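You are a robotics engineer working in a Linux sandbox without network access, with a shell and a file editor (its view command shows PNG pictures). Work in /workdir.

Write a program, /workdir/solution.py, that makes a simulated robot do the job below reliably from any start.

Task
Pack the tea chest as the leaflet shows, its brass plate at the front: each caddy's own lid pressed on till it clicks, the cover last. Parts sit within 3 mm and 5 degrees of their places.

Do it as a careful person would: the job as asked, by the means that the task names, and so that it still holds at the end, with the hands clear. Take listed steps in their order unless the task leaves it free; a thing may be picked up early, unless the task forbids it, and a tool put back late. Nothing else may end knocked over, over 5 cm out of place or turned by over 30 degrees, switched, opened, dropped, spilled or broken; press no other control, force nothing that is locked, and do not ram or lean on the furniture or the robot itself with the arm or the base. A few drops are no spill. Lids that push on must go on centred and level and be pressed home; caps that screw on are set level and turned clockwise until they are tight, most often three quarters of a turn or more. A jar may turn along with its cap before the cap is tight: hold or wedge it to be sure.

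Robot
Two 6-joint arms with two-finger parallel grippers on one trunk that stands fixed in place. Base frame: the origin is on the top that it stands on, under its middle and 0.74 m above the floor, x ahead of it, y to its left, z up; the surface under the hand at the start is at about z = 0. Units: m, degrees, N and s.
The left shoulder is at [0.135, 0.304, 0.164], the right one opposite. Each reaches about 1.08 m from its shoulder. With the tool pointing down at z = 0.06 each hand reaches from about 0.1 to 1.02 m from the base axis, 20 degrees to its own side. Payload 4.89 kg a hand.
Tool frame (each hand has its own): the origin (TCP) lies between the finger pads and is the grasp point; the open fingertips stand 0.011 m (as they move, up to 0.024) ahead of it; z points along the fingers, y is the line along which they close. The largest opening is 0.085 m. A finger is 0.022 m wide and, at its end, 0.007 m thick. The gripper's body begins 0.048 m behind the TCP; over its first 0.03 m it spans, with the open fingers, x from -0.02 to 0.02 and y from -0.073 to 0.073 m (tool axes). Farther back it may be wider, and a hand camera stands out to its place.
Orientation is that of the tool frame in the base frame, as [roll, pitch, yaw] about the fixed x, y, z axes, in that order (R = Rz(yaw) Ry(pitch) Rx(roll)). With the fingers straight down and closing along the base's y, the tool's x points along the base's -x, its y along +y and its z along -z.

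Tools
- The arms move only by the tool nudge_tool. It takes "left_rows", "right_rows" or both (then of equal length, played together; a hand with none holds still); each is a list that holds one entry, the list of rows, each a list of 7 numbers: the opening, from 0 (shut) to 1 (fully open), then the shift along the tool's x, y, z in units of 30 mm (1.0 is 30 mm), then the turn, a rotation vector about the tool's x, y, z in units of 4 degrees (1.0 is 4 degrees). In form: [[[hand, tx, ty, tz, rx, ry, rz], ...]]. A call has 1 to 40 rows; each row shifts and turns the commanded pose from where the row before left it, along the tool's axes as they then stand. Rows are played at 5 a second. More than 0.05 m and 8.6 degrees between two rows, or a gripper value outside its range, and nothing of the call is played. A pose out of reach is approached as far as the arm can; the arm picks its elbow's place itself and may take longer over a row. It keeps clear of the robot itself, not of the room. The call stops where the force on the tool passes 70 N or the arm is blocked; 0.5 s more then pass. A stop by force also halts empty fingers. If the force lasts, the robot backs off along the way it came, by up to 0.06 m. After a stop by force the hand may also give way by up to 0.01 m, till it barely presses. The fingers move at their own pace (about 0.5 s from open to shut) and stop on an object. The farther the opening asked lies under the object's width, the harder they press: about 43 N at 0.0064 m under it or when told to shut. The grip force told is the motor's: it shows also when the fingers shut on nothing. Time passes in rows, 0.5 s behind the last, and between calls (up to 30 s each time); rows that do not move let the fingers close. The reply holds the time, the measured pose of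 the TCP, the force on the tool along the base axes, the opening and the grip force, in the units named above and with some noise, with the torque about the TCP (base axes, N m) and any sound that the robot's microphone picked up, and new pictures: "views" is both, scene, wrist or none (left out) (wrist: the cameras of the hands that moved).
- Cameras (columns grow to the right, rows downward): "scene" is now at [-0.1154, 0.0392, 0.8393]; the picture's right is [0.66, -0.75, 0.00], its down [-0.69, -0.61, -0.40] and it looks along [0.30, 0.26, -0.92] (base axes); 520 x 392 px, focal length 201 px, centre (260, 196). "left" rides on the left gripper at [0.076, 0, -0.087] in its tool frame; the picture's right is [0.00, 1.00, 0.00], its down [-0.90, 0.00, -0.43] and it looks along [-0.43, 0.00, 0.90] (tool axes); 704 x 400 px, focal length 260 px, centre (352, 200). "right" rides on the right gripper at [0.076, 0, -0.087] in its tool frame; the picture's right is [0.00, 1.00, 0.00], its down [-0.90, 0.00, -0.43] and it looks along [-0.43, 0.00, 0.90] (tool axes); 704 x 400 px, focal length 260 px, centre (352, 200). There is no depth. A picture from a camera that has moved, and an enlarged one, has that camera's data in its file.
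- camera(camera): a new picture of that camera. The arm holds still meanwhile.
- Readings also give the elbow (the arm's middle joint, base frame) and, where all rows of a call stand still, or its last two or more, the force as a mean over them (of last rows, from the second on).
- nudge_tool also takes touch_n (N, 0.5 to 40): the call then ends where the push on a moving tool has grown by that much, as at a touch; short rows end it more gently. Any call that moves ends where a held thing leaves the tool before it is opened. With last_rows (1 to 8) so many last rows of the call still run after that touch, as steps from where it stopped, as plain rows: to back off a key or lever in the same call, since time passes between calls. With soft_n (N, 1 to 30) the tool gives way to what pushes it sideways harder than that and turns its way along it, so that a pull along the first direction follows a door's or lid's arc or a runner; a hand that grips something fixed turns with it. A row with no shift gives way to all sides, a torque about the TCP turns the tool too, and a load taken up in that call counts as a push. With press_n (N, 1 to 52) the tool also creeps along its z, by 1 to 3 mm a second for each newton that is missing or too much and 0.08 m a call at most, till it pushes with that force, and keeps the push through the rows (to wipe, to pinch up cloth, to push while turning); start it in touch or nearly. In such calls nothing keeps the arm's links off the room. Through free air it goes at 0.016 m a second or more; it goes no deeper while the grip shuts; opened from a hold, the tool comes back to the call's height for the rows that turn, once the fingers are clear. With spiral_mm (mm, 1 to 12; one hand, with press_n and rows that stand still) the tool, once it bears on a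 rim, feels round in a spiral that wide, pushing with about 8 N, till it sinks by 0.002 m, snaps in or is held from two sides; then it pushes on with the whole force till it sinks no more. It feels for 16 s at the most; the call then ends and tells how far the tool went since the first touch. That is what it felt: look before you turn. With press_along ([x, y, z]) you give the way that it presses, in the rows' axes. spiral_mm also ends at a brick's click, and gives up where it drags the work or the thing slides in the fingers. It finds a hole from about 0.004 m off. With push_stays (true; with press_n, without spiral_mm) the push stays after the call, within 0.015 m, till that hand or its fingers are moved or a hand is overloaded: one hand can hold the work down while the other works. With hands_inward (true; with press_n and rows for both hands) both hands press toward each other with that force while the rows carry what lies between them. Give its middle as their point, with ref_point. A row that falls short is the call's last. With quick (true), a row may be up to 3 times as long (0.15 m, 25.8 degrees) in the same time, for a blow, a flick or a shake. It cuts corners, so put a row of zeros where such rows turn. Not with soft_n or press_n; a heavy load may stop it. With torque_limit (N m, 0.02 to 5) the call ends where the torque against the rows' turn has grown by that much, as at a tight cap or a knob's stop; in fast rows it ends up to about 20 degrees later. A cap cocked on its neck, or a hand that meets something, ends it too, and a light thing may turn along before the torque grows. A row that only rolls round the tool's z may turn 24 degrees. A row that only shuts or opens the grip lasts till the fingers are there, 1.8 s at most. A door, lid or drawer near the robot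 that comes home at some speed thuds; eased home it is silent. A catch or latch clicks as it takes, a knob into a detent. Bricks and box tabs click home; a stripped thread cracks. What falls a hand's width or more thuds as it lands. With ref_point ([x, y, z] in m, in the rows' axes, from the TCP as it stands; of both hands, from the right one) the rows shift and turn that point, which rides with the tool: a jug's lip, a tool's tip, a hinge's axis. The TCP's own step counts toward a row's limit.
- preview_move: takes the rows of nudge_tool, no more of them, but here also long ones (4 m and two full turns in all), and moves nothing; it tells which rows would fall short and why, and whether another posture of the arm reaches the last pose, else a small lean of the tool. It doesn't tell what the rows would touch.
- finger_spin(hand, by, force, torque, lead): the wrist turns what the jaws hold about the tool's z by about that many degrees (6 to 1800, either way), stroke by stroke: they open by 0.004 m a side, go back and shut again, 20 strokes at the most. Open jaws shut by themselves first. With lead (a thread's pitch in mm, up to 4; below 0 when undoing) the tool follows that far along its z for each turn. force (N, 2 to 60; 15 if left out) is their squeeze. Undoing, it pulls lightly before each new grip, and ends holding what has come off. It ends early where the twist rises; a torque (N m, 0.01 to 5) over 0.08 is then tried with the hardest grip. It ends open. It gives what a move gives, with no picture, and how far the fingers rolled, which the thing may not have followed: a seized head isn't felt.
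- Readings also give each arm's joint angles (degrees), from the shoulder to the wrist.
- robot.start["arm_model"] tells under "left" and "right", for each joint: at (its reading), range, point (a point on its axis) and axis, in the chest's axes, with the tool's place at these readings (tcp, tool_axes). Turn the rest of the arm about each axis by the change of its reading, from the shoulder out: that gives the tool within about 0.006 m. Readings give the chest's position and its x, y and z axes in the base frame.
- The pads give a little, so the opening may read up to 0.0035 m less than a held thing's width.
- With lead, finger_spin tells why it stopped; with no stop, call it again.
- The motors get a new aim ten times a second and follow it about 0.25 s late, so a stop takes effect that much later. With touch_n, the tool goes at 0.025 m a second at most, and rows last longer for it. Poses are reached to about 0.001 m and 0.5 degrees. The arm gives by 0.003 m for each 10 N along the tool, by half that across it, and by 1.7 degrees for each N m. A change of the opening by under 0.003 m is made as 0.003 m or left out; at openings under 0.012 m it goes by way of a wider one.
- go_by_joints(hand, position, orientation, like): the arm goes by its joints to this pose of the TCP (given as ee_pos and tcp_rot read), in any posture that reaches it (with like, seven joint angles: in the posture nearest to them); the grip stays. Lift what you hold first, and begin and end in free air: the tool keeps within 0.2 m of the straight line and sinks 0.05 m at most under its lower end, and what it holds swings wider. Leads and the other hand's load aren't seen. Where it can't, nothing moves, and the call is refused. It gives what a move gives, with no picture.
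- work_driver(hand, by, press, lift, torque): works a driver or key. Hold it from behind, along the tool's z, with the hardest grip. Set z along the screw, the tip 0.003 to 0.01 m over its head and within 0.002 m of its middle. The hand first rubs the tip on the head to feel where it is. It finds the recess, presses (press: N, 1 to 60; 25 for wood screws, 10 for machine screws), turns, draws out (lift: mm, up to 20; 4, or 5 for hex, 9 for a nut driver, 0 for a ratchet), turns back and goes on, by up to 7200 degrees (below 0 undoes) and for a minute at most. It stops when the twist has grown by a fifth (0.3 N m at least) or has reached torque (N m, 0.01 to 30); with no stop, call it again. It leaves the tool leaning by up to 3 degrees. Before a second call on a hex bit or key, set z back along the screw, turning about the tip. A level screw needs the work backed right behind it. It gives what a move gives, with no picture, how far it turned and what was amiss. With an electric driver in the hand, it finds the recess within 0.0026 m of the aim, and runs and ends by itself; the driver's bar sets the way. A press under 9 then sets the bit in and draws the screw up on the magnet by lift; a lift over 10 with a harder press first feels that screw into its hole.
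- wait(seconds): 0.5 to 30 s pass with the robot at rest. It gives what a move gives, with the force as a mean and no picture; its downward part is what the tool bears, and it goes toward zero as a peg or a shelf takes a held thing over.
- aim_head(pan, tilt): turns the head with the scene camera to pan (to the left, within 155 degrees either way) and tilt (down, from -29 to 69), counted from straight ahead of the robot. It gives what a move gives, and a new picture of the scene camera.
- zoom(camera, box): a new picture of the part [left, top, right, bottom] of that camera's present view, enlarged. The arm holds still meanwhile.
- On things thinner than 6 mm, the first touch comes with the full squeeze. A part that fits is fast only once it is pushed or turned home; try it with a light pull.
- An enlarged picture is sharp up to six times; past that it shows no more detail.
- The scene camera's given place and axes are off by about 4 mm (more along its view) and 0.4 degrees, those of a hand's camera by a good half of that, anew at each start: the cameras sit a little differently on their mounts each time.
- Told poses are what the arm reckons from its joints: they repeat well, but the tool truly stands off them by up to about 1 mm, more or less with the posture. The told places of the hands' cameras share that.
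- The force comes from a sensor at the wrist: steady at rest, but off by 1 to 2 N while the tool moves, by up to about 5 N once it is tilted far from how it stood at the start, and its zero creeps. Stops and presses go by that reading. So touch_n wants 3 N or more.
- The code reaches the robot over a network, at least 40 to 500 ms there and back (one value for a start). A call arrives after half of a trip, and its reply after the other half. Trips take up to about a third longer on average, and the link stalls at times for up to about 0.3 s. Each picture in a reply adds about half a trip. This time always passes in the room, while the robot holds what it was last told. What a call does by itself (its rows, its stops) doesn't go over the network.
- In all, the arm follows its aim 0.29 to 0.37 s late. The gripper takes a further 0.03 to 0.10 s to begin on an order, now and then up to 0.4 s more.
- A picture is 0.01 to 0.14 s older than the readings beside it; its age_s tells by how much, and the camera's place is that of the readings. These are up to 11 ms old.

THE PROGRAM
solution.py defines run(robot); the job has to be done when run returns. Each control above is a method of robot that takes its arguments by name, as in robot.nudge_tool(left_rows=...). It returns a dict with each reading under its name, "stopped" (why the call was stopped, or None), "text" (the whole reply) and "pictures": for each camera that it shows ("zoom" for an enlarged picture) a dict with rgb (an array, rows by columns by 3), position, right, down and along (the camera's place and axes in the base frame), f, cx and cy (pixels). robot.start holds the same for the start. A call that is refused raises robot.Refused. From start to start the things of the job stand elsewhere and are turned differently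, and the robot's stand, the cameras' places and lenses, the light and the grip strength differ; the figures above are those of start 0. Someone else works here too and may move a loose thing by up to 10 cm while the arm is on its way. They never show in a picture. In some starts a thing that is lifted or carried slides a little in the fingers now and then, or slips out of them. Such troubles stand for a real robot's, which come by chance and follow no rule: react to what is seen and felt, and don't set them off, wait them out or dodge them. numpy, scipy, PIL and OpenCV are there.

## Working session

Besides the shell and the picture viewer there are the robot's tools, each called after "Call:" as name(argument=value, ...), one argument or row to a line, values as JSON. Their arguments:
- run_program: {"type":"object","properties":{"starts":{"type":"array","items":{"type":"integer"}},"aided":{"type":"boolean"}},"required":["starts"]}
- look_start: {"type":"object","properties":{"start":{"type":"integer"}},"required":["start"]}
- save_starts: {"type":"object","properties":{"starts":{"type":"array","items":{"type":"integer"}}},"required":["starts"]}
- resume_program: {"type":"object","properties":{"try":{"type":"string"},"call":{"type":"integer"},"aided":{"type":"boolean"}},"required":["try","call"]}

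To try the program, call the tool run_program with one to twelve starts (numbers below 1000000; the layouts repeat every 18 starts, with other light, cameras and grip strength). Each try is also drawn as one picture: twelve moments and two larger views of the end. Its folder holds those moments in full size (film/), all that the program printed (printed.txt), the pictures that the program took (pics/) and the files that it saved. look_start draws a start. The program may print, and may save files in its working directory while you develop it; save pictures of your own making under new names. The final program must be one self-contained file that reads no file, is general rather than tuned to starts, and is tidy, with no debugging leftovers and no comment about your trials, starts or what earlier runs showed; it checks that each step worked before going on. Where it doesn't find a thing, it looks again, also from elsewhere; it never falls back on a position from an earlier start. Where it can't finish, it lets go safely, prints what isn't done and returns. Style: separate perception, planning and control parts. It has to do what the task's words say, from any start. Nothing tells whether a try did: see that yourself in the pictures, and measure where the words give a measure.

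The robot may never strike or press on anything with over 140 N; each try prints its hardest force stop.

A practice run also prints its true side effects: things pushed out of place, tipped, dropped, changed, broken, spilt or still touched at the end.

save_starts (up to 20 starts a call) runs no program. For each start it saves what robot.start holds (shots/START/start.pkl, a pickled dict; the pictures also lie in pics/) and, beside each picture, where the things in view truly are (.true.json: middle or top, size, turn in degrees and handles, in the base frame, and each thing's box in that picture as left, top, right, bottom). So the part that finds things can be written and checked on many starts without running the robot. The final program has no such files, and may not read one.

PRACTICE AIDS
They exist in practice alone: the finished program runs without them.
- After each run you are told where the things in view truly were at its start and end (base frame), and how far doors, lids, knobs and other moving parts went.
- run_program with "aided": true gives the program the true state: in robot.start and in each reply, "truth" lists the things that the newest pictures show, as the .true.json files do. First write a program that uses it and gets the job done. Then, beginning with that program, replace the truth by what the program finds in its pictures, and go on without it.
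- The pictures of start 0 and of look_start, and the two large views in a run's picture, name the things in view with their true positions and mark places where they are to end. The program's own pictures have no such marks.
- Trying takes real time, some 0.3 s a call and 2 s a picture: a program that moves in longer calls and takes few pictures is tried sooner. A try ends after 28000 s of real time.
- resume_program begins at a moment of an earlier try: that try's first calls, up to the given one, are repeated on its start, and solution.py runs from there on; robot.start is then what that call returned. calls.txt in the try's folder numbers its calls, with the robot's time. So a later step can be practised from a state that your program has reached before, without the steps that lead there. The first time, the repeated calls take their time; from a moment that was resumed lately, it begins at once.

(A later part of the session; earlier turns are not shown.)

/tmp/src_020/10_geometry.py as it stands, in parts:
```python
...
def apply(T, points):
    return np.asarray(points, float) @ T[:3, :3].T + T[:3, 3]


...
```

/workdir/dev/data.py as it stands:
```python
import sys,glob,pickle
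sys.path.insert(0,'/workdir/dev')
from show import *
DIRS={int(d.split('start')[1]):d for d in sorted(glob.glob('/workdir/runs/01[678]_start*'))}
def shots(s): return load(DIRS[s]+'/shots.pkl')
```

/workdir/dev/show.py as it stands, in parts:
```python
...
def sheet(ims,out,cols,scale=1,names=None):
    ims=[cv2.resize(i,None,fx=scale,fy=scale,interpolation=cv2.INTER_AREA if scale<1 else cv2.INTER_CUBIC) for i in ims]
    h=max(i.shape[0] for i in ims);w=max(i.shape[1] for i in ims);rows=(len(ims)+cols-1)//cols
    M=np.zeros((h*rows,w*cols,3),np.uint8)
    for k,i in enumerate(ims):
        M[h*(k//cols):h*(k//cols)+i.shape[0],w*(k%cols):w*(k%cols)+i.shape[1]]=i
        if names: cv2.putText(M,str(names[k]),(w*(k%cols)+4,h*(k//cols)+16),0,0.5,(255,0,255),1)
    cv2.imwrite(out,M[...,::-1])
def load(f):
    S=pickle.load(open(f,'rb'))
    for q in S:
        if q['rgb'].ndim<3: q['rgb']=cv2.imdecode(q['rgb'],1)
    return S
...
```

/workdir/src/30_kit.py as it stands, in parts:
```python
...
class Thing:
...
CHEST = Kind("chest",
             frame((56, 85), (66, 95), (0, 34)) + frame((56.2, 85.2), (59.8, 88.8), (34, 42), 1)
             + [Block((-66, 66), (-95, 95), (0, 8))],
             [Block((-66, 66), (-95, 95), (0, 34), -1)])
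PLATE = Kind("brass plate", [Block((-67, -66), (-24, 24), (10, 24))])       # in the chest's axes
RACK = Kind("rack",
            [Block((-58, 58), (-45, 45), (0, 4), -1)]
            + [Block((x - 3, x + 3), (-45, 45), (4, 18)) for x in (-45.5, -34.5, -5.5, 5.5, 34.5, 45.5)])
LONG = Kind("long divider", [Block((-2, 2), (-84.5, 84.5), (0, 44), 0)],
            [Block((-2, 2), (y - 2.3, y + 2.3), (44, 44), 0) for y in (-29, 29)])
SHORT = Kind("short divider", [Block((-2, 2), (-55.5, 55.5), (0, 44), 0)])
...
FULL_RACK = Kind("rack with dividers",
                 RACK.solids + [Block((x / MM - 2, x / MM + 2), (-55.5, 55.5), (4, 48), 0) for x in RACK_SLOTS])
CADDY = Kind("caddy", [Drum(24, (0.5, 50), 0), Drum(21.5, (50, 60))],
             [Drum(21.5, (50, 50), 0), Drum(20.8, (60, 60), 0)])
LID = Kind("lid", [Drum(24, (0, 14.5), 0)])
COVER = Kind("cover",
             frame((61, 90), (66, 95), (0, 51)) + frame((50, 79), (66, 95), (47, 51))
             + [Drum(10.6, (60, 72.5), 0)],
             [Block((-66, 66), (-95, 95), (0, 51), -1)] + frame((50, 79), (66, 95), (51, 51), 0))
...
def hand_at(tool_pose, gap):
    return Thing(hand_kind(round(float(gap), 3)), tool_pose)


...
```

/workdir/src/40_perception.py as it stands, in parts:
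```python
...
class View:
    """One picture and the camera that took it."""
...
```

```bash
cd /workdir; cat > dev/runs.py <<'E'
from core import *
KINDS={k.name:k for k in (CHEST,PLATE,RACK,FULL_RACK,LONG,SHORT,CADDY,LID,COVER)}
_C={}
def runlog(run):
    if run not in _C:
        d=glob.glob(f'/workdir/runs/{run}')[0]
        L=pickle.load(open(d+'/log.pkl','rb')); P=sorted(glob.glob(d+'/pics/*_zoom.png'),key=lambda p:int(p.split('/')[-1].split('_')[0]))
        for q,p in zip(L,P): q['file']=p
        _C[run]=L
    return _C[run]
def rview(q):
    rgb=cv2.imread(q['file'])[...,::-1].copy(); T=q['told']
    pic=dict(rgb=rgb,position=T[:3,3],right=T[:3,0],down=T[:3,1],along=T[:3,2],f=q['f'],cx=q['centre'][0]+.5,cy=q['centre'][1]+.5)
    v=View(pic,hand_at(q['tcp'],q['gap']),np.zeros(6) if q['err'] is None else q['err']); v.rgb=rgb
    return v
def rthings(q): return {n:Thing(KINDS[k],p) for n,(k,p) in q['things'].items() if k in KINDS}
def show(items,cols=3,scale=0.8):
    sheet([rview(runlog(r)[i]).rgb for r,i in items],'/workdir/pics/a.png',cols,scale,[f"{r} #{i}" for r,i in items])
E
cat > dev/t.py <<'E'
from runs import *
L=runlog('021_start8')
print([(i,t['yaw']) for i,q in enumerate(L) for t in q['truth'] if t['name']=='black tea caddy' and i>45])
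show([('021_start1',9),('021_start1',13),('021_start1',42),('021_start1',43),('021_start9',2),('021_start9',3),('021_start0',95),('021_start8',54),('021_start2',105)])
E
cd dev; python3 t.py; cd ..;  cut -c1-150 runs/021_start8/log.txt | sed -n '/examine black lid/,/install green lid/p' | head -30 | tail -22
```

```text
[(46, -90.0), (47, -90.0), (48, -90.0), (49, -90.0), (50, -90.0), (51, -90.0), (52, -90.0), (53, -90.0), (54, -90.0), (55, -90.0), (56, -90.0), (57, -90.0), (58, -90.0), (59, -90.0), (60, -90.0), (61, -90.0), (62, -90.0), (63, -90.0), (64, -90.0), (65, -90.0), (66, -90.0), (67, -90.0), (68, -90.0), (69, -90.0), (70, -90.0), (71, -90.0), (72, -96.0), (73, -96.0), (74, -96.0), (75, -96.0), (76, -96.0), (77, -96.0), (78, -96.0), (79, -96.0), (80, -96.0), (81, -96.0), (82, -96.0), (83, -96.0), (84, -96.0)]
[500 765s]       at (468.9,89.2,23.9 y-0.2 t0.2) aim [468.6  88.7  23.7] F [ 1.2 -0.7  0.7] M [ 7. 17.  1.] 6
[501 767s]   gap 0.0476
[501 767s] bring_over black lid 
[505 772s]  picture#71 left (331.0,1.9,123.4 y44.6 t0.3) f452
[505 772s]   fit#71 fit_held lid 0.53 (330.9,1.8,99.3 y44.6 t0.3) moved[0. 0. 0.] err[-1.2 -1.2 -0.5] dyaw 67.6 TILT 0 black
[505 772s]   fit#71 fit_held lid 0.72 (329.5,0.9,102.6 y44.6 t4.5) moved[-0.9 -0.4  3.3] err[-2.1 -1.7  2.9] dyaw 67.6 TILT 0 black
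[505 772s]   fit#71 refit caddy 0.96 (306.6,-22.7,8.1 y-0.2 t0.0) moved[0.1 0.1 0. ] err[-1.4  1.3  0.3] dyaw -0.2 TILT 0 black
[505 772s] set_down  
[507 775s]       at (307.2,-22.9,94.0 y44.7 t4.9) aim [306.9 -22.8  93.9] F [ 0.9 -0.1  0.8] M [-5. 15.  3.]
[508 777s]       at (307.8,-23.3,91.5 y44.8 t4.8) aim [306.9 -22.8  87.6] F [1.2 1.3 9.6] M [-20.  10.   2.]
[509 778s]       at (307.8,-22.6,91.2 y44.7 t4.9) aim [306.9 -21.7  87.6] F [ 1.2 -0.6  9.5] M [-24.  -1.   2.]
[510 780s]       at (308.5,-23.1,91.1 y44.8 t4.8) aim [308.  -22.8  87.6] F [ 0.2  0.6 10.5] M [-14.   4.   2.]
[511 782s]       at (308.8,-22.3,91.1 y44.7 t4.7) aim [308.  -21.7  87.6] F [-0.9 -0.8  9.7] M [-25.  -1.  -3.]
[512 783s]       at (307.7,-23.2,91.1 y44.8 t4.9) aim [305.8 -22.8  87.6] F [2.9 0.1 7.8] M [-15.  -2.   7.]
[513 785s]       at (307.9,-24.0,90.9 y44.7 t4.9) aim [306.9 -23.9  87.6] F [2.1 0.2 8. ] M [-11.  -2.   6.]
[514 786s]       at (307.3,-22.7,90.6 y44.8 t4.9) aim [305.8 -21.7  87.6] F [ 2.9 -0.4  9.1] M [-11.  -5.   6.]
[515 788s]       at (307.6,-22.2,90.9 y44.8 t4.7) aim [306.9 -20.6  87.6] F [ 1.  -3.3  7. ] M [-8. -8.  0.]
[516 790s]       at (308.7,-23.7,91.0 y44.7 t4.7) aim [308.  -23.9  87.6] F [-0.5  0.6  8. ] M [-11.  10.   0.]
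[517 791s]       at (308.6,-21.8,91.0 y44.7 t4.7) aim [308.  -20.6  87.6] F [-0.2 -2.2  7.2] M [-24.   8.  -4.]
[518 793s]       at (307.4,-24.0,91.0 y44.8 t4.9) aim [305.8 -23.9  87.6] F [2.7 0.6 7.9] M [-19.   7.   5.]
[519 794s]       at (309.8,-22.5,90.6 y44.7 t4.7) aim [309.1 -21.7  87.6] F [-0.9 -0.6  8.2] M [-22.   0.  -1.]
[520 796s]       at (309.8,-23.2,90.5 y44.7 t4.7) aim [309.1 -22.8  87.6] F [-1.5  0.2  7.9] M [-18.  -2.  -1.]
```

View /workdir/pics/a.png

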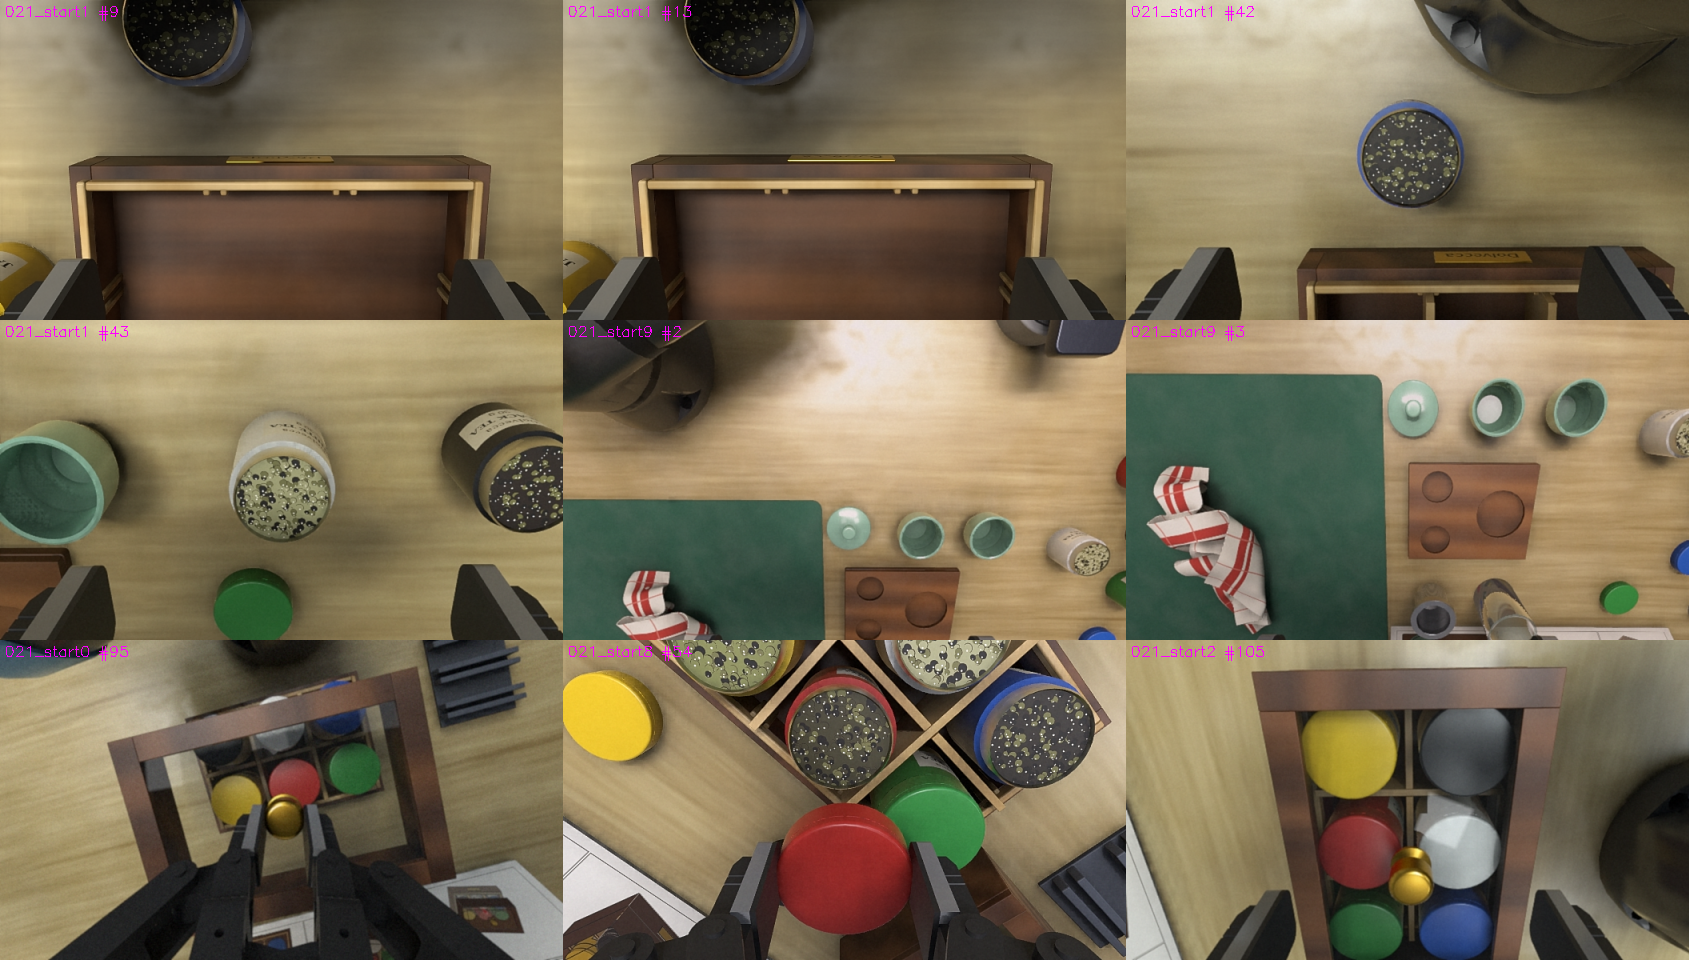

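```bash
cd /workdir; cat > dev/t.py <<'E'
from runs import *
import os
q=runlog('021_start8')[54]; print(q['truth'][0]); print([t['name'] for t in q['truth']])
key={'caddy':'tea caddy','lid':'caddy lid'}
for d in sorted(glob.glob('/workdir/runs/021_*')):
    r=os.path.basename(d); L=runlog(r); out=[]
    def near(q,kind,p):
        c=[t for t in q['truth'] if key.get(kind,kind) in t['name']]
        return min(c,key=lambda t:norm(t['centre']-p)) if c else None
    last=None
    for i,q in enumerate(L):
        if not q['fits']: continue
        k,p0,loose,piv,res,_=q['fits'][0]
        if piv is None:
            if res is not None:
                t=near(q,k,apply(res,KINDS[k].middle)); last=t and apply(res,KINDS[k].middle)-t['centre']
            continue
        t=near(q,k,apply(p0,KINDS[k].middle))
        if t is None or last is None: continue
        e=(t['centre']+last-apply(p0,KINDS[k].middle))@q['tcp'][:3,:3]*1000
        if norm(e)>2.2 or t['tilt']>1: out.append(f"#{i} {t['name']} tool-axes {e} tilt {t['tilt']}")
    print(r,*out,sep='\n    ')
E
cd dev; python3 t.py
```

```text
{'name': 'long divider', 'centre': [0.337, 0.035, 0.03], 'size': [0.169, 0.004, 0.044], 'yaw': -90.0, 'tilt': 0, 'foot_top_z': [0.008, 0.052]}
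['long divider', 'short divider', 'short divider', 'green tea caddy', 'red tea caddy', 'yellow tea caddy', 'blue tea caddy', 'white tea caddy', 'black tea caddy', 'chest cover', 'green caddy lid', 'red caddy lid', 'yellow caddy lid', 'blue caddy lid', 'white caddy lid', 'black caddy lid']
021_start0
021_start1
    #66 green caddy lid tool-axes [ 1.33  0.43 -0.39] tilt 7
    #68 green caddy lid tool-axes [ 1.67  0.8  -0.68] tilt 3
021_start10
021_start11
    #56 green caddy lid tool-axes [1.89 1.7  0.11] tilt 0
021_start12
    #30 red tea caddy tool-axes [ 1.8  -1.7   0.19] tilt 0
021_start2
021_start3
    #50 green caddy lid tool-axes [0.33 2.32 0.91] tilt 0
    #53 green caddy lid tool-axes [2.   1.88 0.52] tilt 1
    #55 green caddy lid tool-axes [0.44 1.09 0.58] tilt 3
021_start5
021_start6
021_start7
    #25 short divider tool-axes [2.09 1.36 0.17] tilt 0
    #29 short divider tool-axes [2.39 1.6  0.32] tilt 0
    #68 yellow caddy lid tool-axes [1.96 1.43 0.8 ] tilt 0
021_start8
    #22 short divider tool-axes [ 2.99  0.63 -0.63] tilt 1
    #54 red caddy lid tool-axes [-1.04  2.09  4.62] tilt 1
    #55 red caddy lid tool-axes [-2.56  1.57  3.37] tilt 16
    #59 yellow caddy lid tool-axes [-1.    2.01  0.8 ] tilt 0
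021_start9
    #15 long divider tool-axes [-1.63  1.59 -0.7 ] tilt 0
```

```bash
cd /workdir; cat > dev/probes.py <<'E'
import sys,glob,re
for d in sorted(glob.glob(f'/workdir/runs/{sys.argv[1]}_*')):
    out=[];name=None;n=0;on=False
    for l in open(d+'/log.txt'):
        if '] bring_over' in l: name=''.join(w[0] for w in l.split('bring_over')[1].split())
        if '] set_down' in l: n=0;on=True
        elif on and '      at' in l: n+=1
        elif on and ('=> set_down' in l or 'SETBACK' in l): out.append(f"{name}:{n}"+('!' if 'SETBACK' in l else ''));on=False
    print(d.split('_')[-1],*out)
E
python3 dev/probes.py 021; for s in 2 5 6 8 9 11; do cut -c1-150 runs/021_start$s/log.txt | sed -n '/bring_over cover/,/set_down/p' | grep "fit#" | head -3; done; cut -c1-140 runs/021_start0/log.txt | sed -n '/install blue lid/,/near the other/p' | grep -v "   at\|fit#"
```

```text
start0 ld:8 fsd:12 ssd:12 gc:6 rc:6 yc:6 bc:6 wc:6 bc:5 gl:5 rl:5 yl:6 bl:5 bl:3 wl:5 bl:5 bl:3 c:26! c:4 c:26! c:4 c:27! c:5 c:27! c:5
start1 ld:14 fsd:12 ssd:12 gc:6 rc:6 yc:5 bc:6 wc:6 bc:6 gl:6 gl:1! gl:16
start10 ld:9
start11 ld:8 fsd:11 ssd:12 gc:6 rc:5 yc:5 bc:5 wc:6 bc:6 gl:5 rl:5 yl:5 bl:6 wl:5 bl:5 c:5
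start12 ld:7 fsd:14 ssd:11 gc:5 rc:6
start2 ld:14 fsd:20 ssd:12 gc:5 rc:5 yc:6 bc:6 wc:6 bc:6 gl:5 rl:5 rl:3 yl:6 bl:6 bl:4 wl:6 bl:5 bl:5 bl:5 c:6
start3 ld:9 fsd:12 ssd:12 gc:5 rc:5 yc:6 bc:6 wc:6 bc:6 gl:5 gl:15
start5 ld:9 fsd:12 ssd:12 gc:5 rc:6 yc:6 bc:6 wc:6 bc:5 gl:5 rl:5 yl:5 bl:6 wl:5 bl:5 c:5
start6 ld:7 fsd:13 ssd:15 gc:5 rc:4 rc:6 yc:6 bc:6 wc:5 bc:6 gl:6 rl:5 yl:6 bl:6 wl:5 bl:6 c:5
start7 ld:8 fsd:20 ssd:14 gc:5 rc:6 yc:5 bc:6 wc:5 bc:5 gl:6 rl:7 yl:5 bl:5 wl:6 bl:5
start8 ld:8 fsd:13 ssd:13 gc:5 rc:5 yc:6 bc:6 wc:5 bc:6 gl:5 rl:35! rl:5 yl:5 bl:5 wl:5 bl:28 bl:3 c:5
start9 ld:12 fsd:14 ssd:12 gc:6 rc:6 yc:6 bc:5 wc:5 bc:5 gl:5 rl:5 rl:3 yl:6 bl:5 wl:5 bl:5 c:6
[677 972s]   fit#104 fit_held cover 0.82 (321.4,386.0,99.9 y0.4 t0.2) moved[-0.3  0.4  0. ] err[-0.6 -0.1  0.2] dyaw 0.4 TILT 0 chest
[677 972s]   fit#104 fit_held cover 0.83 (321.5,386.0,99.6 y0.5 t0.2) moved[-0.3  0.3 -0.3] err[-0.6 -0.2 -0.1] dyaw 0.5 TILT 0 chest
[677 972s]   fit#104 refit chest 0.92 (285.8,385.0,-0.2 y0.2 t0.0) moved[-1.1  0.   0.2] 
[531 658s]   fit#85 fit_held cover 0.81 (321.0,-14.3,100.4 y0.1 t0.2) moved[-0.3  0.7  0. ] err[-1.1  0.6 -0.3] dyaw 0.1 TILT 0 chest
[531 658s]   fit#85 fit_held cover 0.81 (321.0,-14.3,100.4 y0.1 t0.3) moved[-0.3  0.7  0. ] err[-1.1  0.6 -0.4] dyaw 0.1 TILT 0 chest
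[531 658s]   fit#85 refit chest 0.87 (286.3,-15.0,0.2 y-0.1 t0.0) moved[-0.4 -0.3  0.3] 
[553 828s]   fit#87 fit_held cover 0.86 (319.6,-15.9,98.5 y4.8 t0.2) moved[-1.4 -0.5 -0. ] err[-1.5 -1.1 -0.3] dyaw -0.2 TILT 0 chest
[553 828s]   fit#87 fit_held cover 0.86 (319.5,-15.9,98.4 y4.8 t0.2) moved[-1.4 -0.5 -0.1] err[-1.5 -1.1 -0.4] dyaw -0.2 TILT 0 chest
[553 828s]   fit#87 refit chest 0.90 (286.1,-15.6,-0.2 y0.1 t0.0) moved[-0.4  0.1 -0. ] 
[595 889s]   fit#83 fit_held cover 0.83 (371.3,36.3,100.4 y-0.1 t0.2) moved[-0.4  1.2  0. ] err[-1.8  1.2 -0.3] dyaw -0.1 TILT 0 chest
[595 889s]   fit#83 fit_held cover 0.83 (371.4,36.3,99.9 y-0.1 t0.2) moved[-0.3  1.1 -0.5] err[-1.7  1.2 -0.8] dyaw -0.1 TILT 0 chest
[595 889s]   fit#83 refit chest 0.91 (335.7,35.5,-0.1 y-0.2 t0.0) moved[-0.2  0.2  0. ] 
[581 725s]   fit#96 fit_held cover 0.84 (373.7,434.4,99.3 y-0.1 t0.2) moved[-0.1 -0.9  0. ] err[ 0.7 -1.5 -0.4] dyaw -0.1 TILT 0 chest
[581 725s]   fit#96 fit_held cover 0.83 (373.6,434.4,99.4 y-0.1 t0.2) moved[-0.2 -0.9  0.1] err[ 0.7 -1.5 -0.3] dyaw -0.1 TILT 0 chest
[581 725s]   fit#96 refit chest 0.82 (338.5,435.6,0.2 y0.1 t0.0) moved[-0.5  0.1  0.4] 
[531 659s]   fit#86 fit_held cover 0.85 (371.9,37.0,99.3 y0.0 t0.2) moved[0.1 1.1 0. ] err[-0.   1.8 -0.4] dyaw 0.0 TILT 0 chest
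[531 659s]   fit#86 fit_held cover 0.85 (372.0,37.0,99.1 y-0.0 t0.2) moved[ 0.1  1.1 -0.2] err[-0.   1.8 -0.7] dyaw -0.0 TILT 0 chest
[531 659s]   fit#86 refit chest 0.90 (337.4,35.5,0.0 y0.2 t0.0) moved[-0.3 -0.   0.5] 
[451 787s] install blue lid
[451 787s] examine blue lid
[454 791s]  picture#71 right (365.9,136.3,142.5 y-0.1 t0.2) f620
[454 791s] plan blue lid 
[455 791s]    preview r (row 24: the arm would meet the other arm; short by 0.011 m and 4.0 de
[456 791s]    preview r (row 24: the arm would meet the other arm; short by 0.01 m and 3.0 deg
[457 791s]    preview r (row 35: the arm would meet the robot's body; short by 0.01 m and 5.0 
[458 791s]    preview r (row 27: the arm would meet the other arm; short by 0.01 m and 1.0 deg
[459 791s]    preview r (row 25: the arm would meet the robot's body; short by 0.01 m and 6.0 
[460 791s]   -> right pick (377.8,132.0,25.3 y-0.0 t10.0) drop (211.9,440.9,83.1 y135.1 t10.0) w 0.048
[460 791s] grasp blue lid right  blue caddy
[462 797s]  picture#72 right (377.8,131.4,105.2 y-0.1 t10.1) f620
[465 805s]   gap 0.0477
[465 805s] bring_over blue lid 
[467 807s]    preview r (row 17: the arm would meet the other arm; short by 0.023 m and 8.0 de
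[470 812s]  picture#73 right (211.3,440.1,124.8 y134.9 t9.8) f537
[470 812s] set_down  
[479 828s]   => set_down 1.0
[479 828s] press_home blue lid
[480 828s]    preview r (row 3: the arm would meet the other arm; short by 0.001 m and 5.0 deg
[487 840s]    stopped None heard snap gap 0.0108 0.0
[488 842s] check_seated blue lid
[488 842s] offset_from_seat blue lid
[490 844s]    stopped stopped in row 4 (left hand): the arm was blocked (arm near the other arm); the commanded pose is now the meas heard N
[491 846s] install blue lid
[491 846s] check_seated blue lid
[491 846s] offset_from_seat blue lid
[492 846s]    preview r (row 1: the arm would meet the other arm; short by 0.004 m and 6.0 deg
[493 846s]    preview r (row 1: the arm would meet the other arm; short by 0.003 m and 6.0 deg
[494 846s]    preview r (row 1: the arm would meet the other arm; short by 0.004 m and 4.0 deg
[495 846s]    preview r (row 1: the arm would meet the other arm; short by 0.002 m and 6.0 deg
[498 851s]  picture#74 right (238.6,367.0,155.0 y90.2 t0.2) f432
[498 851s]   => offset_from_seat 2.4
[498 851s] centre blue lid
[498 851s] plan blue lid 
[499 851s]    preview r (row 6: the arm would meet the robot's body; short by 0.01 m and 6.0 d
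[500 851s]   -> right pick (214.2,440.2,84.1 y-44.9 t20.0) drop (214.7,437.8,84.1 y-44.9 t20.0) w 0.048
[500 851s] grasp blue lid right  chest
[502 858s]  picture#75 right (214.4,440.0,113.6 y-44.7 t20.1) f620
[505 864s]   gap 0.0477
[506 866s] set_down 
[513 877s]   => set_down 0.2
[513 877s] offset_from_seat blue lid
[516 881s]  picture#76 right (223.9,375.9,155.1 y30.1 t0.1) f397
[516 881s]   => offset_from_seat 1.1
[516 881s] install white lid
[516 881s] examine white lid
[519 885s]  picture#77 right (377.4,218.9,142.1 y-0.2 t0.2) f620
[519 885s] plan white lid 
[520 885s]   -> right pick (393.0,219.5,23.7 y-0.0 t0.0) drop (208.6,385.2,81.5 y45.1 t0.0) w 0.048
[520 885s] grasp white lid right  white caddy
[522 888s]  picture#78 right (393.0,218.7,104.9 y-0.2 t0.2) f620
[525 897s]   gap 0.048
[525 897s] bring_over white lid 
[529 901s]  picture#79 right (232.8,409.5,122.9 y44.9 t0.3) f456
[529 901s] set_down  
[538 916s]   => set_down 1.3
[538 916s] press_home white lid
[542 922s]    stopped stopped in row 1 (right hand): the force on the tool changed by as much as was asked; the commanded pose now l heard N
[544 926s]    stopped None heard snap gap 0.0108 0.0
[545 928s] check_seated white lid
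[545 928s] offset_from_seat white lid
[548 931s]  picture#80 right (223.4,375.8,155.1 y30.0 t0.3) f398
[548 931s]   => offset_from_seat 1.5
[548 931s] install black lid
[548 931s] examine black lid
[551 934s]  picture#81 right (362.4,378.2,140.9 y30.0 t0.3) f620
[551 934s] plan black lid 
[552 934s]   -> right pick (375.3,387.3,23.7 y-0.0 t0.0) drop (209.5,327.0,81.5 y45.1 t0.0) w 0.048
[552 934s] grasp black lid right  black caddy
[554 938s]  picture#82 right (374.7,387.4,104.8 y0.2 t0.1) f620
[557 947s]   gap 0.0477
[557 947s] bring_over black lid 
[561 952s]  picture#83 right (235.0,351.9,123.9 y45.0 t0.2) f451
[561 952s] set_down  
[570 967s]   => set_down 1.1
[570 967s] press_home black lid
[574 972s]    stopped stopped in row 1 (right hand): the force on the tool changed by as much as was asked; the commanded pose now l heard N
[575 975s]    stopped None heard snap gap 0.0108 0.0
[576 977s] check_seated black lid
[576 977s] offset_from_seat black lid
[579 979s]  picture#84 right (223.5,376.6,154.6 y30.0 t0.1) f396
[579 979s]   => offset_from_seat 1.1
[579 979s] install green lid
[579 979s] check_seated green lid
[579 979s] offset_from_seat green lid
[582 982s]  picture#85 right (223.5,376.5,154.7 y30.0 t0.0) f397
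[582 982s]   => offset_from_seat 1.2
[582 982s] install red lid
[582 982s] check_seated red lid
[582 982s] offset_from_seat red lid
[585 984s]  picture#86 right (223.5,376.5,154.7 y30.0 t0.0) f397
[585 984s]   => offset_from_seat 1.9
[585 984s] centre red lid
[585 984s] plan red lid 
[586 984s]   -> right pick (268.1,387.1,81.4 y-44.9 t0.0) drop (267.7,385.2,81.4 y-44.9 t0.0) w 0.048
[586 984s] grasp red lid right  chest
[588 989s]  picture#87 right (268.4,387.0,111.8 y-44.7 t0.2) f620
[591 996s]   gap 0.0471
[592 997s] set_down 
[599 1008s]   => set_down 0.0
[599 1008s] offset_from_seat red lid
[602 1012s]  picture#88 right (223.4,376.1,155.3 y29.9 t0.2) f399
[602 1012s]   => offset_from_seat 1.1
[602 1012s] install yellow lid
[602 1012s] check_seated yellow lid
[602 1012s] offset_from_seat yellow lid
[605 1014s]  picture#89 right (223.9,376.9,155.2 y29.9 t0.2) f397
[605 1014s]   => offset_from_seat 1.7
[605 1014s] install blue lid
[605 1014s] check_seated blue lid
[605 1014s] offset_from_seat blue lid
[608 1017s]  picture#90 right (223.4,376.4,155.2 y29.9 t0.2) f398
[608 1017s]   => offset_from_seat 0.9
[608 1017s] install white lid
[608 1017s] check_seated white lid
[608 1017s] offset_from_seat white lid
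[611 1020s]  picture#91 right (223.5,376.4,155.2 y29.9 t0.2) f398
[611 1020s]   => offset_from_seat 1.4
[611 1020s] install black lid
[611 1020s] check_seated black lid
[611 1020s] offset_from_seat black lid
[614 1022s]  picture#92 right (223.5,376.4,155.2 y29.9 t0.2) f398
[614 1022s]   => offset_from_seat 1.2
[614 1022s] install cover
[614 1022s] examine cover
[620 1038s]  picture#93 left (323.8,667.0,169.5 y-0.0 t0.3) f516
[620 1038s] plan cover 
[621 1038s]   -> left pick (346.6,664.7,83.0 y-20.9 t20.0) drop (246.8,382.9,116.9 y-14.9 t20.0) w 0.022
[621 1038s] grasp cover left  chest
[623 1042s]  picture#94 left (346.1,664.5,112.1 y-20.8 t20.1) f346
[626 1048s]   gap 0.0219
[626 1048s] bring_over cover 
[630 1053s]  picture#95 left (280.5,373.4,182.5 y-15.1 t19.9) f294
[630 1053s] set_down  
[657 1100s] SETBACK set_down it caught on a rim
[657 1100s] SETBACK install it caught on a rim
[658 1101s] install cover
[658 1101s] bring_over cover 
[661 1104s]  picture#96 left (278.3,373.5,183.1 y-15.1 t20.1) f303
[661 1104s] SETBACK bring_over the cover was not seen in the hand
[661 1104s] SETBACK install the cover was not seen in the hand
[661 1104s] install cover
[661 1104s] put_back
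[662 1108s] set_down  
[670 1121s]   => set_down -0.3
[670 1121s] examine cover
[673 1124s]  picture#97 left (321.4,668.1,171.0 y-0.0 t0.2) f518
[673 1124s] plan cover 
[674 1124s]   -> left pick (347.3,664.0,83.0 y-13.8 t20.1) drop (245.3,382.7,117.0 y-15.0 t20.0) w 0.022
[674 1124s] grasp cover left  chest
[676 1127s]  picture#98 left (347.2,664.1,113.7 y-13.6 t20.0) f349
[679 1133s]   gap 0.0219
[679 1133s] bring_over cover 
[683 1138s]  picture#99 left (278.8,374.0,183.0 y-15.3 t20.1) f295
[683 1138s] set_down  
[710 1185s] SETBACK set_down it caught on a rim
[710 1185s] SETBACK install it caught on a rim
[711 1186s] install cover
[711 1186s] bring_over cover 
[714 1190s]  picture#100 left (279.1,373.8,182.9 y-14.8 t20.1) f296
[714 1190s] SETBACK bring_over the cover was not seen in the hand
[714 1190s] SETBACK install the cover was not seen in the hand
[714 1190s] install cover
[714 1190s] put_back
[715 1193s] set_down  
[723 1206s]   => set_down -0.6
[723 1206s] examine cover
[726 1209s]  picture#101 left (322.1,666.2,170.1 y0.1 t0.2) f554
[726 1209s] plan cover 
[727 1209s]   -> left pick (348.2,664.4,83.0 y-3.8 t19.9) drop (245.2,383.0,117.1 y-15.0 t20.0) w 0.022
[727 1209s] grasp cover left  chest
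[729 1212s]  picture#102 left (348.0,664.6,112.8 y-3.6 t19.6) f348
[732 1218s]   gap 0.0219
[732 1218s] bring_over cover 
[736 1223s]  picture#103 left (278.6,374.2,183.2 y-15.0 t20.1) f294
[736 1223s] set_down  
[764 1272s] SETBACK set_down it caught on a rim
[764 1272s] SETBACK install it caught on a rim
[765 1273s] install cover
[765 1273s] bring_over cover 
[768 1276s]  picture#104 left (279.7,373.4,183.7 y-15.0 t20.1) f296
[768 1276s] SETBACK bring_over the cover was not seen in the hand
[768 1276s] SETBACK install the cover was not seen in the hand
[768 1276s] install cover
[768 1276s] put_back
[769 1280s] set_down  
[778 1294s]   => set_down -1.3
[778 1294s] examine cover
[781 1297s]  picture#105 left (322.8,665.4,170.7 y0.2 t0.4) f479
[781 1297s] plan cover 
[782 1297s]   -> left pick (348.3,666.0,83.1 y5.8 t19.6) drop (245.5,382.8,117.0 y-15.0 t20.0) w 0.022
[782 1297s] grasp cover left  chest
[784 1301s]  picture#106 left (348.3,665.1,113.4 y6.0 t19.6) f349
[787 1306s]   gap 0.0219
[787 1306s] bring_over cover 
[791 1311s]  picture#107 left (278.7,373.9,183.4 y-15.2 t20.1) f294
[791 1311s] set_down  
[819 1360s] SETBACK set_down it caught on a rim
[819 1360s] SETBACK install it caught on a rim
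[820 1361s] put_back
[821 1364s] set_down  
[830 1379s]   => set_down -1.3
[831 1381s] {'nudge_tool': [148, 434, 610], 'preview_move': [139, 78, 0], 'zoom': [108, 91, 0], 'nudge_tool/short': [436, 1148, 771]}
[831 1381s] END ['black caddy', 'black lid', 'blue caddy', 'blue lid', 'first short divider', 'green caddy', 'green lid', 'long divider', 'r
```

```bash
cd /workdir && ls && wc -l src/*.py && cat src/00_header.py src/10_geometry.py src/20_shapes.py src/30_kit.py
```

```text
__pycache__
dev
mos.py
pics
runs
shots
solution.py
src
start0
   20 src/00_header.py
   72 src/10_geometry.py
  105 src/20_shapes.py
   95 src/30_kit.py
  194 src/40_perception.py
  230 src/45_finding.py
  241 src/50_planning.py
  179 src/60_control.py
  462 src/70_job.py
 1598 total
"""Pack the tea chest as its leaflet shows: dividers, caddies, lids, cover.

The parts of this file: geometry, shapes, the kit, perception, planning, control, the job.
Lengths are in metres, angles in degrees and forces in newtons. A pose is a 4 x 4 matrix in
the base frame. A thing's own origin is the middle of its foot, and its front faces its own -x.
"""
from dataclasses import dataclass, field, replace
from functools import cached_property, lru_cache
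from itertools import combinations, islice, product

import cv2
import numpy as np
from numpy.linalg import inv, norm
from scipy.fft import fft2, ifft2
from scipy.ndimage import maximum_filter, maximum_filter1d, uniform_filter1d
from scipy.optimize import least_squares, linear_sum_assignment
from scipy.spatial.transform import Rotation

MM = 0.001
FINGERS_DOWN = np.diag([-1.0, 1.0, -1.0])


# ---------------------------------------------------------------- geometry

def turn(axis, degrees):
    """Rotation matrix about 'x', 'y' or 'z'."""
    return Rotation.from_euler(axis, degrees, degrees=True).as_matrix()


def pose(position=(0, 0, 0), axes=None):
    """A 4 x 4 pose from a position and a rotation matrix."""
    T = np.eye(4)
    T[:3, 3] = position
    if axes is not None:
        T[:3, :3] = axes
    return T


def upright(x, y, z=0.0, yaw=0.0):
    """The pose of a thing that stands level."""
    return pose((x, y, z), turn("z", yaw))


def hand_pose(position, yaw, pitch=0.0):
    """Fingers down, turned by yaw (0: camera toward the robot), leaning about the closing line."""
    return pose(position, turn("z", yaw) @ FINGERS_DOWN @ turn("y", pitch))


def shifted(T, dx=0.0, dy=0.0, dz=0.0):
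    """The pose moved along the base axes."""
    return pose(T[:3, 3] + (dx, dy, dz), T[:3, :3])


def at_height(T, z):
    return shifted(T, dz=z - T[2, 3])


def apply(T, points):
    return np.asarray(points, float) @ T[:3, :3].T + T[:3, 3]


def twist(v):
    """The pose for a shift (m) and a rotation vector (rad), given as six numbers."""
    return pose(v[:3], Rotation.from_rotvec(v[3:]).as_matrix())


def rotation_vector(axes):
    return Rotation.from_matrix(axes).as_rotvec()


def wrap(degrees, period=360.0):
    return (degrees + period / 2) % period - period / 2


def yaw_of(T):
    """The turn of a thing or a hand about the vertical, read off its y axis."""
    return float(np.degrees(np.arctan2(-T[0, 1], T[1, 1])))


def tilt_of(T):
    """The angle between a thing's z axis and the vertical."""
    return float(np.degrees(np.arccos(np.clip(T[2, 2], -1, 1))))


def apart(A, B):
    """Level distance between two poses."""
    return float(np.linalg.norm(A[:2, 3] - B[:2, 3]))


def unit(v):
    v = np.asarray(v, float)
    return v / np.maximum(np.linalg.norm(v, axis=-1, keepdims=True), 1e-12)


# ---------------------------------------------------------------- shapes

class Block:
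    """A box in a thing's own axes, given in mm.

    shade tells whether it looks lighter (1) or darker (-1) than what lies behind it, 0 if that
    varies, and None if its outline is not to be looked for.
    """

    def __init__(self, x, y, z, shade=None):
        self.low, self.high = np.sort(np.array([x, y, z], float), axis=1).T * MM
        self.shade = shade

    def corners(self):
        return np.array(list(product(*zip(self.low, self.high))))

    def wireframe(self):
        """Points along the edges."""
        return np.vstack([np.linspace(a, b, 2 + int(norm(a - b) / (6 * MM)))
                          for a, b in combinations(self.corners(), 2) if np.count_nonzero(a - b) == 1])

    def distance(self, points):
        beyond = np.maximum(self.low - points, points - self.high)
        return norm(np.maximum(beyond, 0), axis=-1) + np.minimum(beyond.max(axis=-1), 0)

    def hides(self, eye, points):
        rays = points - eye + 1e-12
        a, b = (self.low + SKIN - eye) / rays, (self.high - SKIN - eye) / rays
        enter, leave = np.minimum(a, b).max(axis=1), np.maximum(a, b).min(axis=1)
        return (enter < leave) & (enter < 1) & (leave > 0)

    def outline(self, eye):
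        """Points on the silhouette, its direction there, and the direction toward the inside."""
        ends, faces = (self.low, self.high), (eye < self.low, eye > self.high)
        for along, i, j in product(range(3), (0, 1), (0, 1)):
            a, b = (along + 1) % 3, (along + 2) % 3
            if faces[i][a] == faces[j][b]:
                continue
            length = self.high[along] - self.low[along]
            count = max(2, round(length / EDGE_STEP))
            points, direction, inward = np.zeros((3, count, 3))
            points[:, along] = self.low[along] + length * (np.arange(count) + 0.5) / count
            points[:, a], points[:, b] = ends[i][a], ends[j][b]
            direction[:, along] = 1
            inward[:, a], inward[:, b] = 1 - 2 * i, 1 - 2 * j
            yield points, direction, inward


class Drum:
    """A cylinder round a thing's own z axis, given in mm."""

    def __init__(self, radius, z, shade=None):
        self.radius, self.bottom, self.top = radius * MM, z[0] * MM, z[1] * MM
        self.shade = shade

    def corners(self):
        return np.vstack([ring(self.radius, z, 12) for z in (self.bottom, self.top)])

    def wireframe(self):
        return self.corners()

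    def distance(self, points):
        beyond = np.stack([norm(points[..., :2], axis=-1) - self.radius,
                           np.maximum(self.bottom - points[..., 2], points[..., 2] - self.top)], -1)
        return norm(np.maximum(beyond, 0), axis=-1) + np.minimum(beyond.max(axis=-1), 0)

    def hides(self, eye, points):
        rays = points - eye + 1e-12
        a, b = [(z - eye[2]) / rays[:, 2] for z in (self.bottom + SKIN, self.top - SKIN)]
        enter, leave = np.maximum(np.minimum(a, b), 0), np.minimum(np.maximum(a, b), 1)
        nearest = np.clip(-(rays[:, :2] @ eye[:2]) / (rays[:, :2] ** 2).sum(axis=1), enter, leave)
        passing = norm(eye[:2] + nearest[:, None] * rays[:, :2], axis=1)
        return (enter < leave) & (passing < self.radius - SKIN)

    def outline(self, eye):
        """Points on the rims and flanks in sight, their direction, and the way toward the inside."""
        outward = ring(1.0, 0.0, 2 * round(np.pi * self.radius / EDGE_STEP))
        near_side = outward @ eye > self.radius
        for z, open_to_eye in ((self.top, eye[2] > self.top), (self.bottom, eye[2] < self.bottom)):
            shown = outward[near_side | open_to_eye]
            yield shown * self.radius + (0, 0, z), np.cross((0, 0, 1), shown), -shown
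        if norm(eye[:2]) > self.radius:
            heights = np.arange(self.bottom + EDGE_STEP / 2, self.top, EDGE_STEP)
            for side in (-1, 1):
                angle = np.arctan2(eye[1], eye[0]) + side * np.arccos(self.radius / norm(eye[:2]))
                flank = np.tile((np.cos(angle), np.sin(angle), 0), (len(heights), 1))
                up = np.tile((0.0, 0.0, 1.0), (len(heights), 1))
                yield flank * self.radius + up * heights[:, None], up, -flank


SKIN = 0.3 * MM         # a solid does not hide what lies this near its surface
EDGE_STEP = 2.5 * MM    # between the points of an outline


def ring(radius, z, count):
    angles = np.arange(count) * 2 * np.pi / count
    return np.column_stack([radius * np.cos(angles), radius * np.sin(angles), np.full(count, z)])


def frame(inner, outer, z, shade=None):
    """The four bars of a rectangular frame, from its half sizes."""
    return ([Block((s * inner[0], s * outer[0]), (-outer[1], outer[1]), z, shade) for s in (-1, 1)]
            + [Block((-outer[0], outer[0]), (s * inner[1], s * outer[1]), z, shade) for s in (-1, 1)])


# ---------------------------------------------------------------- the kit and the hand

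@dataclass(frozen=True, eq=False)
class Kind:
    """A sort of thing: the solids it is made of, and further shapes that only give outlines."""
    name: str
    solids: list
    marks: list = field(default_factory=list)

    @cached_property
    def points(self):
        return np.vstack([solid.wireframe() for solid in self.solids])

    @cached_property
    def middle(self):
        return (self.points.min(axis=0) + self.points.max(axis=0)) / 2

    @cached_property
    def radius(self):
        return norm(self.points - self.middle, axis=1).max()


@dataclass(eq=False)
class Thing:
    kind: Kind
    pose: np.ndarray
    support: float = 0.0    # the share of its outline that a picture bore out

    @property
    def place(self):
        return self.pose[:3, 3]

    @property
    def middle(self):
        return apply(self.pose, self.kind.middle)

    @property
    def points(self):
        return apply(self.pose, self.kind.points)

    def at(self, new_pose):
        return replace(self, pose=new_pose)


CHEST = Kind("chest",
             frame((56, 85), (66, 95), (0, 34)) + frame((56.2, 85.2), (59.8, 88.8), (34, 42), 1)
             + [Block((-66, 66), (-95, 95), (0, 8))],
             [Block((-66, 66), (-95, 95), (0, 34), -1)])
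PLATE = Kind("brass plate", [Block((-67, -66), (-24, 24), (10, 24))])       # in the chest's axes
RACK = Kind("rack",
            [Block((-58, 58), (-45, 45), (0, 4), -1)]
            + [Block((x - 3, x + 3), (-45, 45), (4, 18)) for x in (-45.5, -34.5, -5.5, 5.5, 34.5, 45.5)])
LONG = Kind("long divider", [Block((-2, 2), (-84.5, 84.5), (0, 44), 0)],
            [Block((-2, 2), (y - 2.3, y + 2.3), (44, 44), 0) for y in (-29, 29)])
SHORT = Kind("short divider", [Block((-2, 2), (-55.5, 55.5), (0, 44), 0)])
RACK_SLOTS = (-0.04, 0.0, 0.04)
FULL_RACK = Kind("rack with dividers",
                 RACK.solids + [Block((x / MM - 2, x / MM + 2), (-55.5, 55.5), (4, 48), 0) for x in RACK_SLOTS])
CADDY = Kind("caddy", [Drum(24, (0.5, 50), 0), Drum(21.5, (50, 60))],
             [Drum(21.5, (50, 50), 0), Drum(20.8, (60, 60), 0)])
LID = Kind("lid", [Drum(24, (0, 14.5), 0)])
COVER = Kind("cover",
             frame((61, 90), (66, 95), (0, 51)) + frame((50, 79), (66, 95), (47, 51))
             + [Drum(10.6, (60, 72.5), 0)],
             [Block((-66, 66), (-95, 95), (0, 51), -1)] + frame((50, 79), (66, 95), (51, 51), 0))
ROUND, DIVIDERS = (CADDY, LID), (LONG, SHORT)


def fingertip_reach(gap):
    """How far the fingertips stand ahead of the TCP at an opening."""
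    return np.sqrt(0.057 ** 2 - (gap / 2 - 0.005) ** 2) - 0.033


@lru_cache
def hand_kind(gap):
    """The gripper and its camera in the tool's axes, at an opening."""
    inner, tip = gap / 2 / MM, fingertip_reach(gap) / MM
    solids = [Block((-38, 38), (-45, 45), (-150, -60)), Block((-20, 20), (-45, 45), (-78, -48)),
              Block((38, 95), (-25, 25), (-125, -97))]
    for s in (-1, 1):
        solids += [Block((-11, 11), (s * inner, s * (inner + 7.5)), (tip - 38, tip)),
                   Block((-7.5, 7.5), (s * inner, s * (inner + 13.5)), (tip - 38, tip - 4)),
                   Block((-14, 14), (s * inner, s * (inner + 30)), (tip - 58, tip - 38)),
                   Block((-20, 20), (s * min(inner, 20), s * 73), (-78, tip - 58))]
    return Kind("hand", solids)


def hand_at(tool_pose, gap):
    return Thing(hand_kind(round(float(gap), 3)), tool_pose)


# An arm's foot and the shoulder that swings round it, which lies along the own x axis.
SHOULDER = Kind("shoulder", [Drum(76, (0, 232)), Block((0, 205), (-62, 62), (100, 228))])
```

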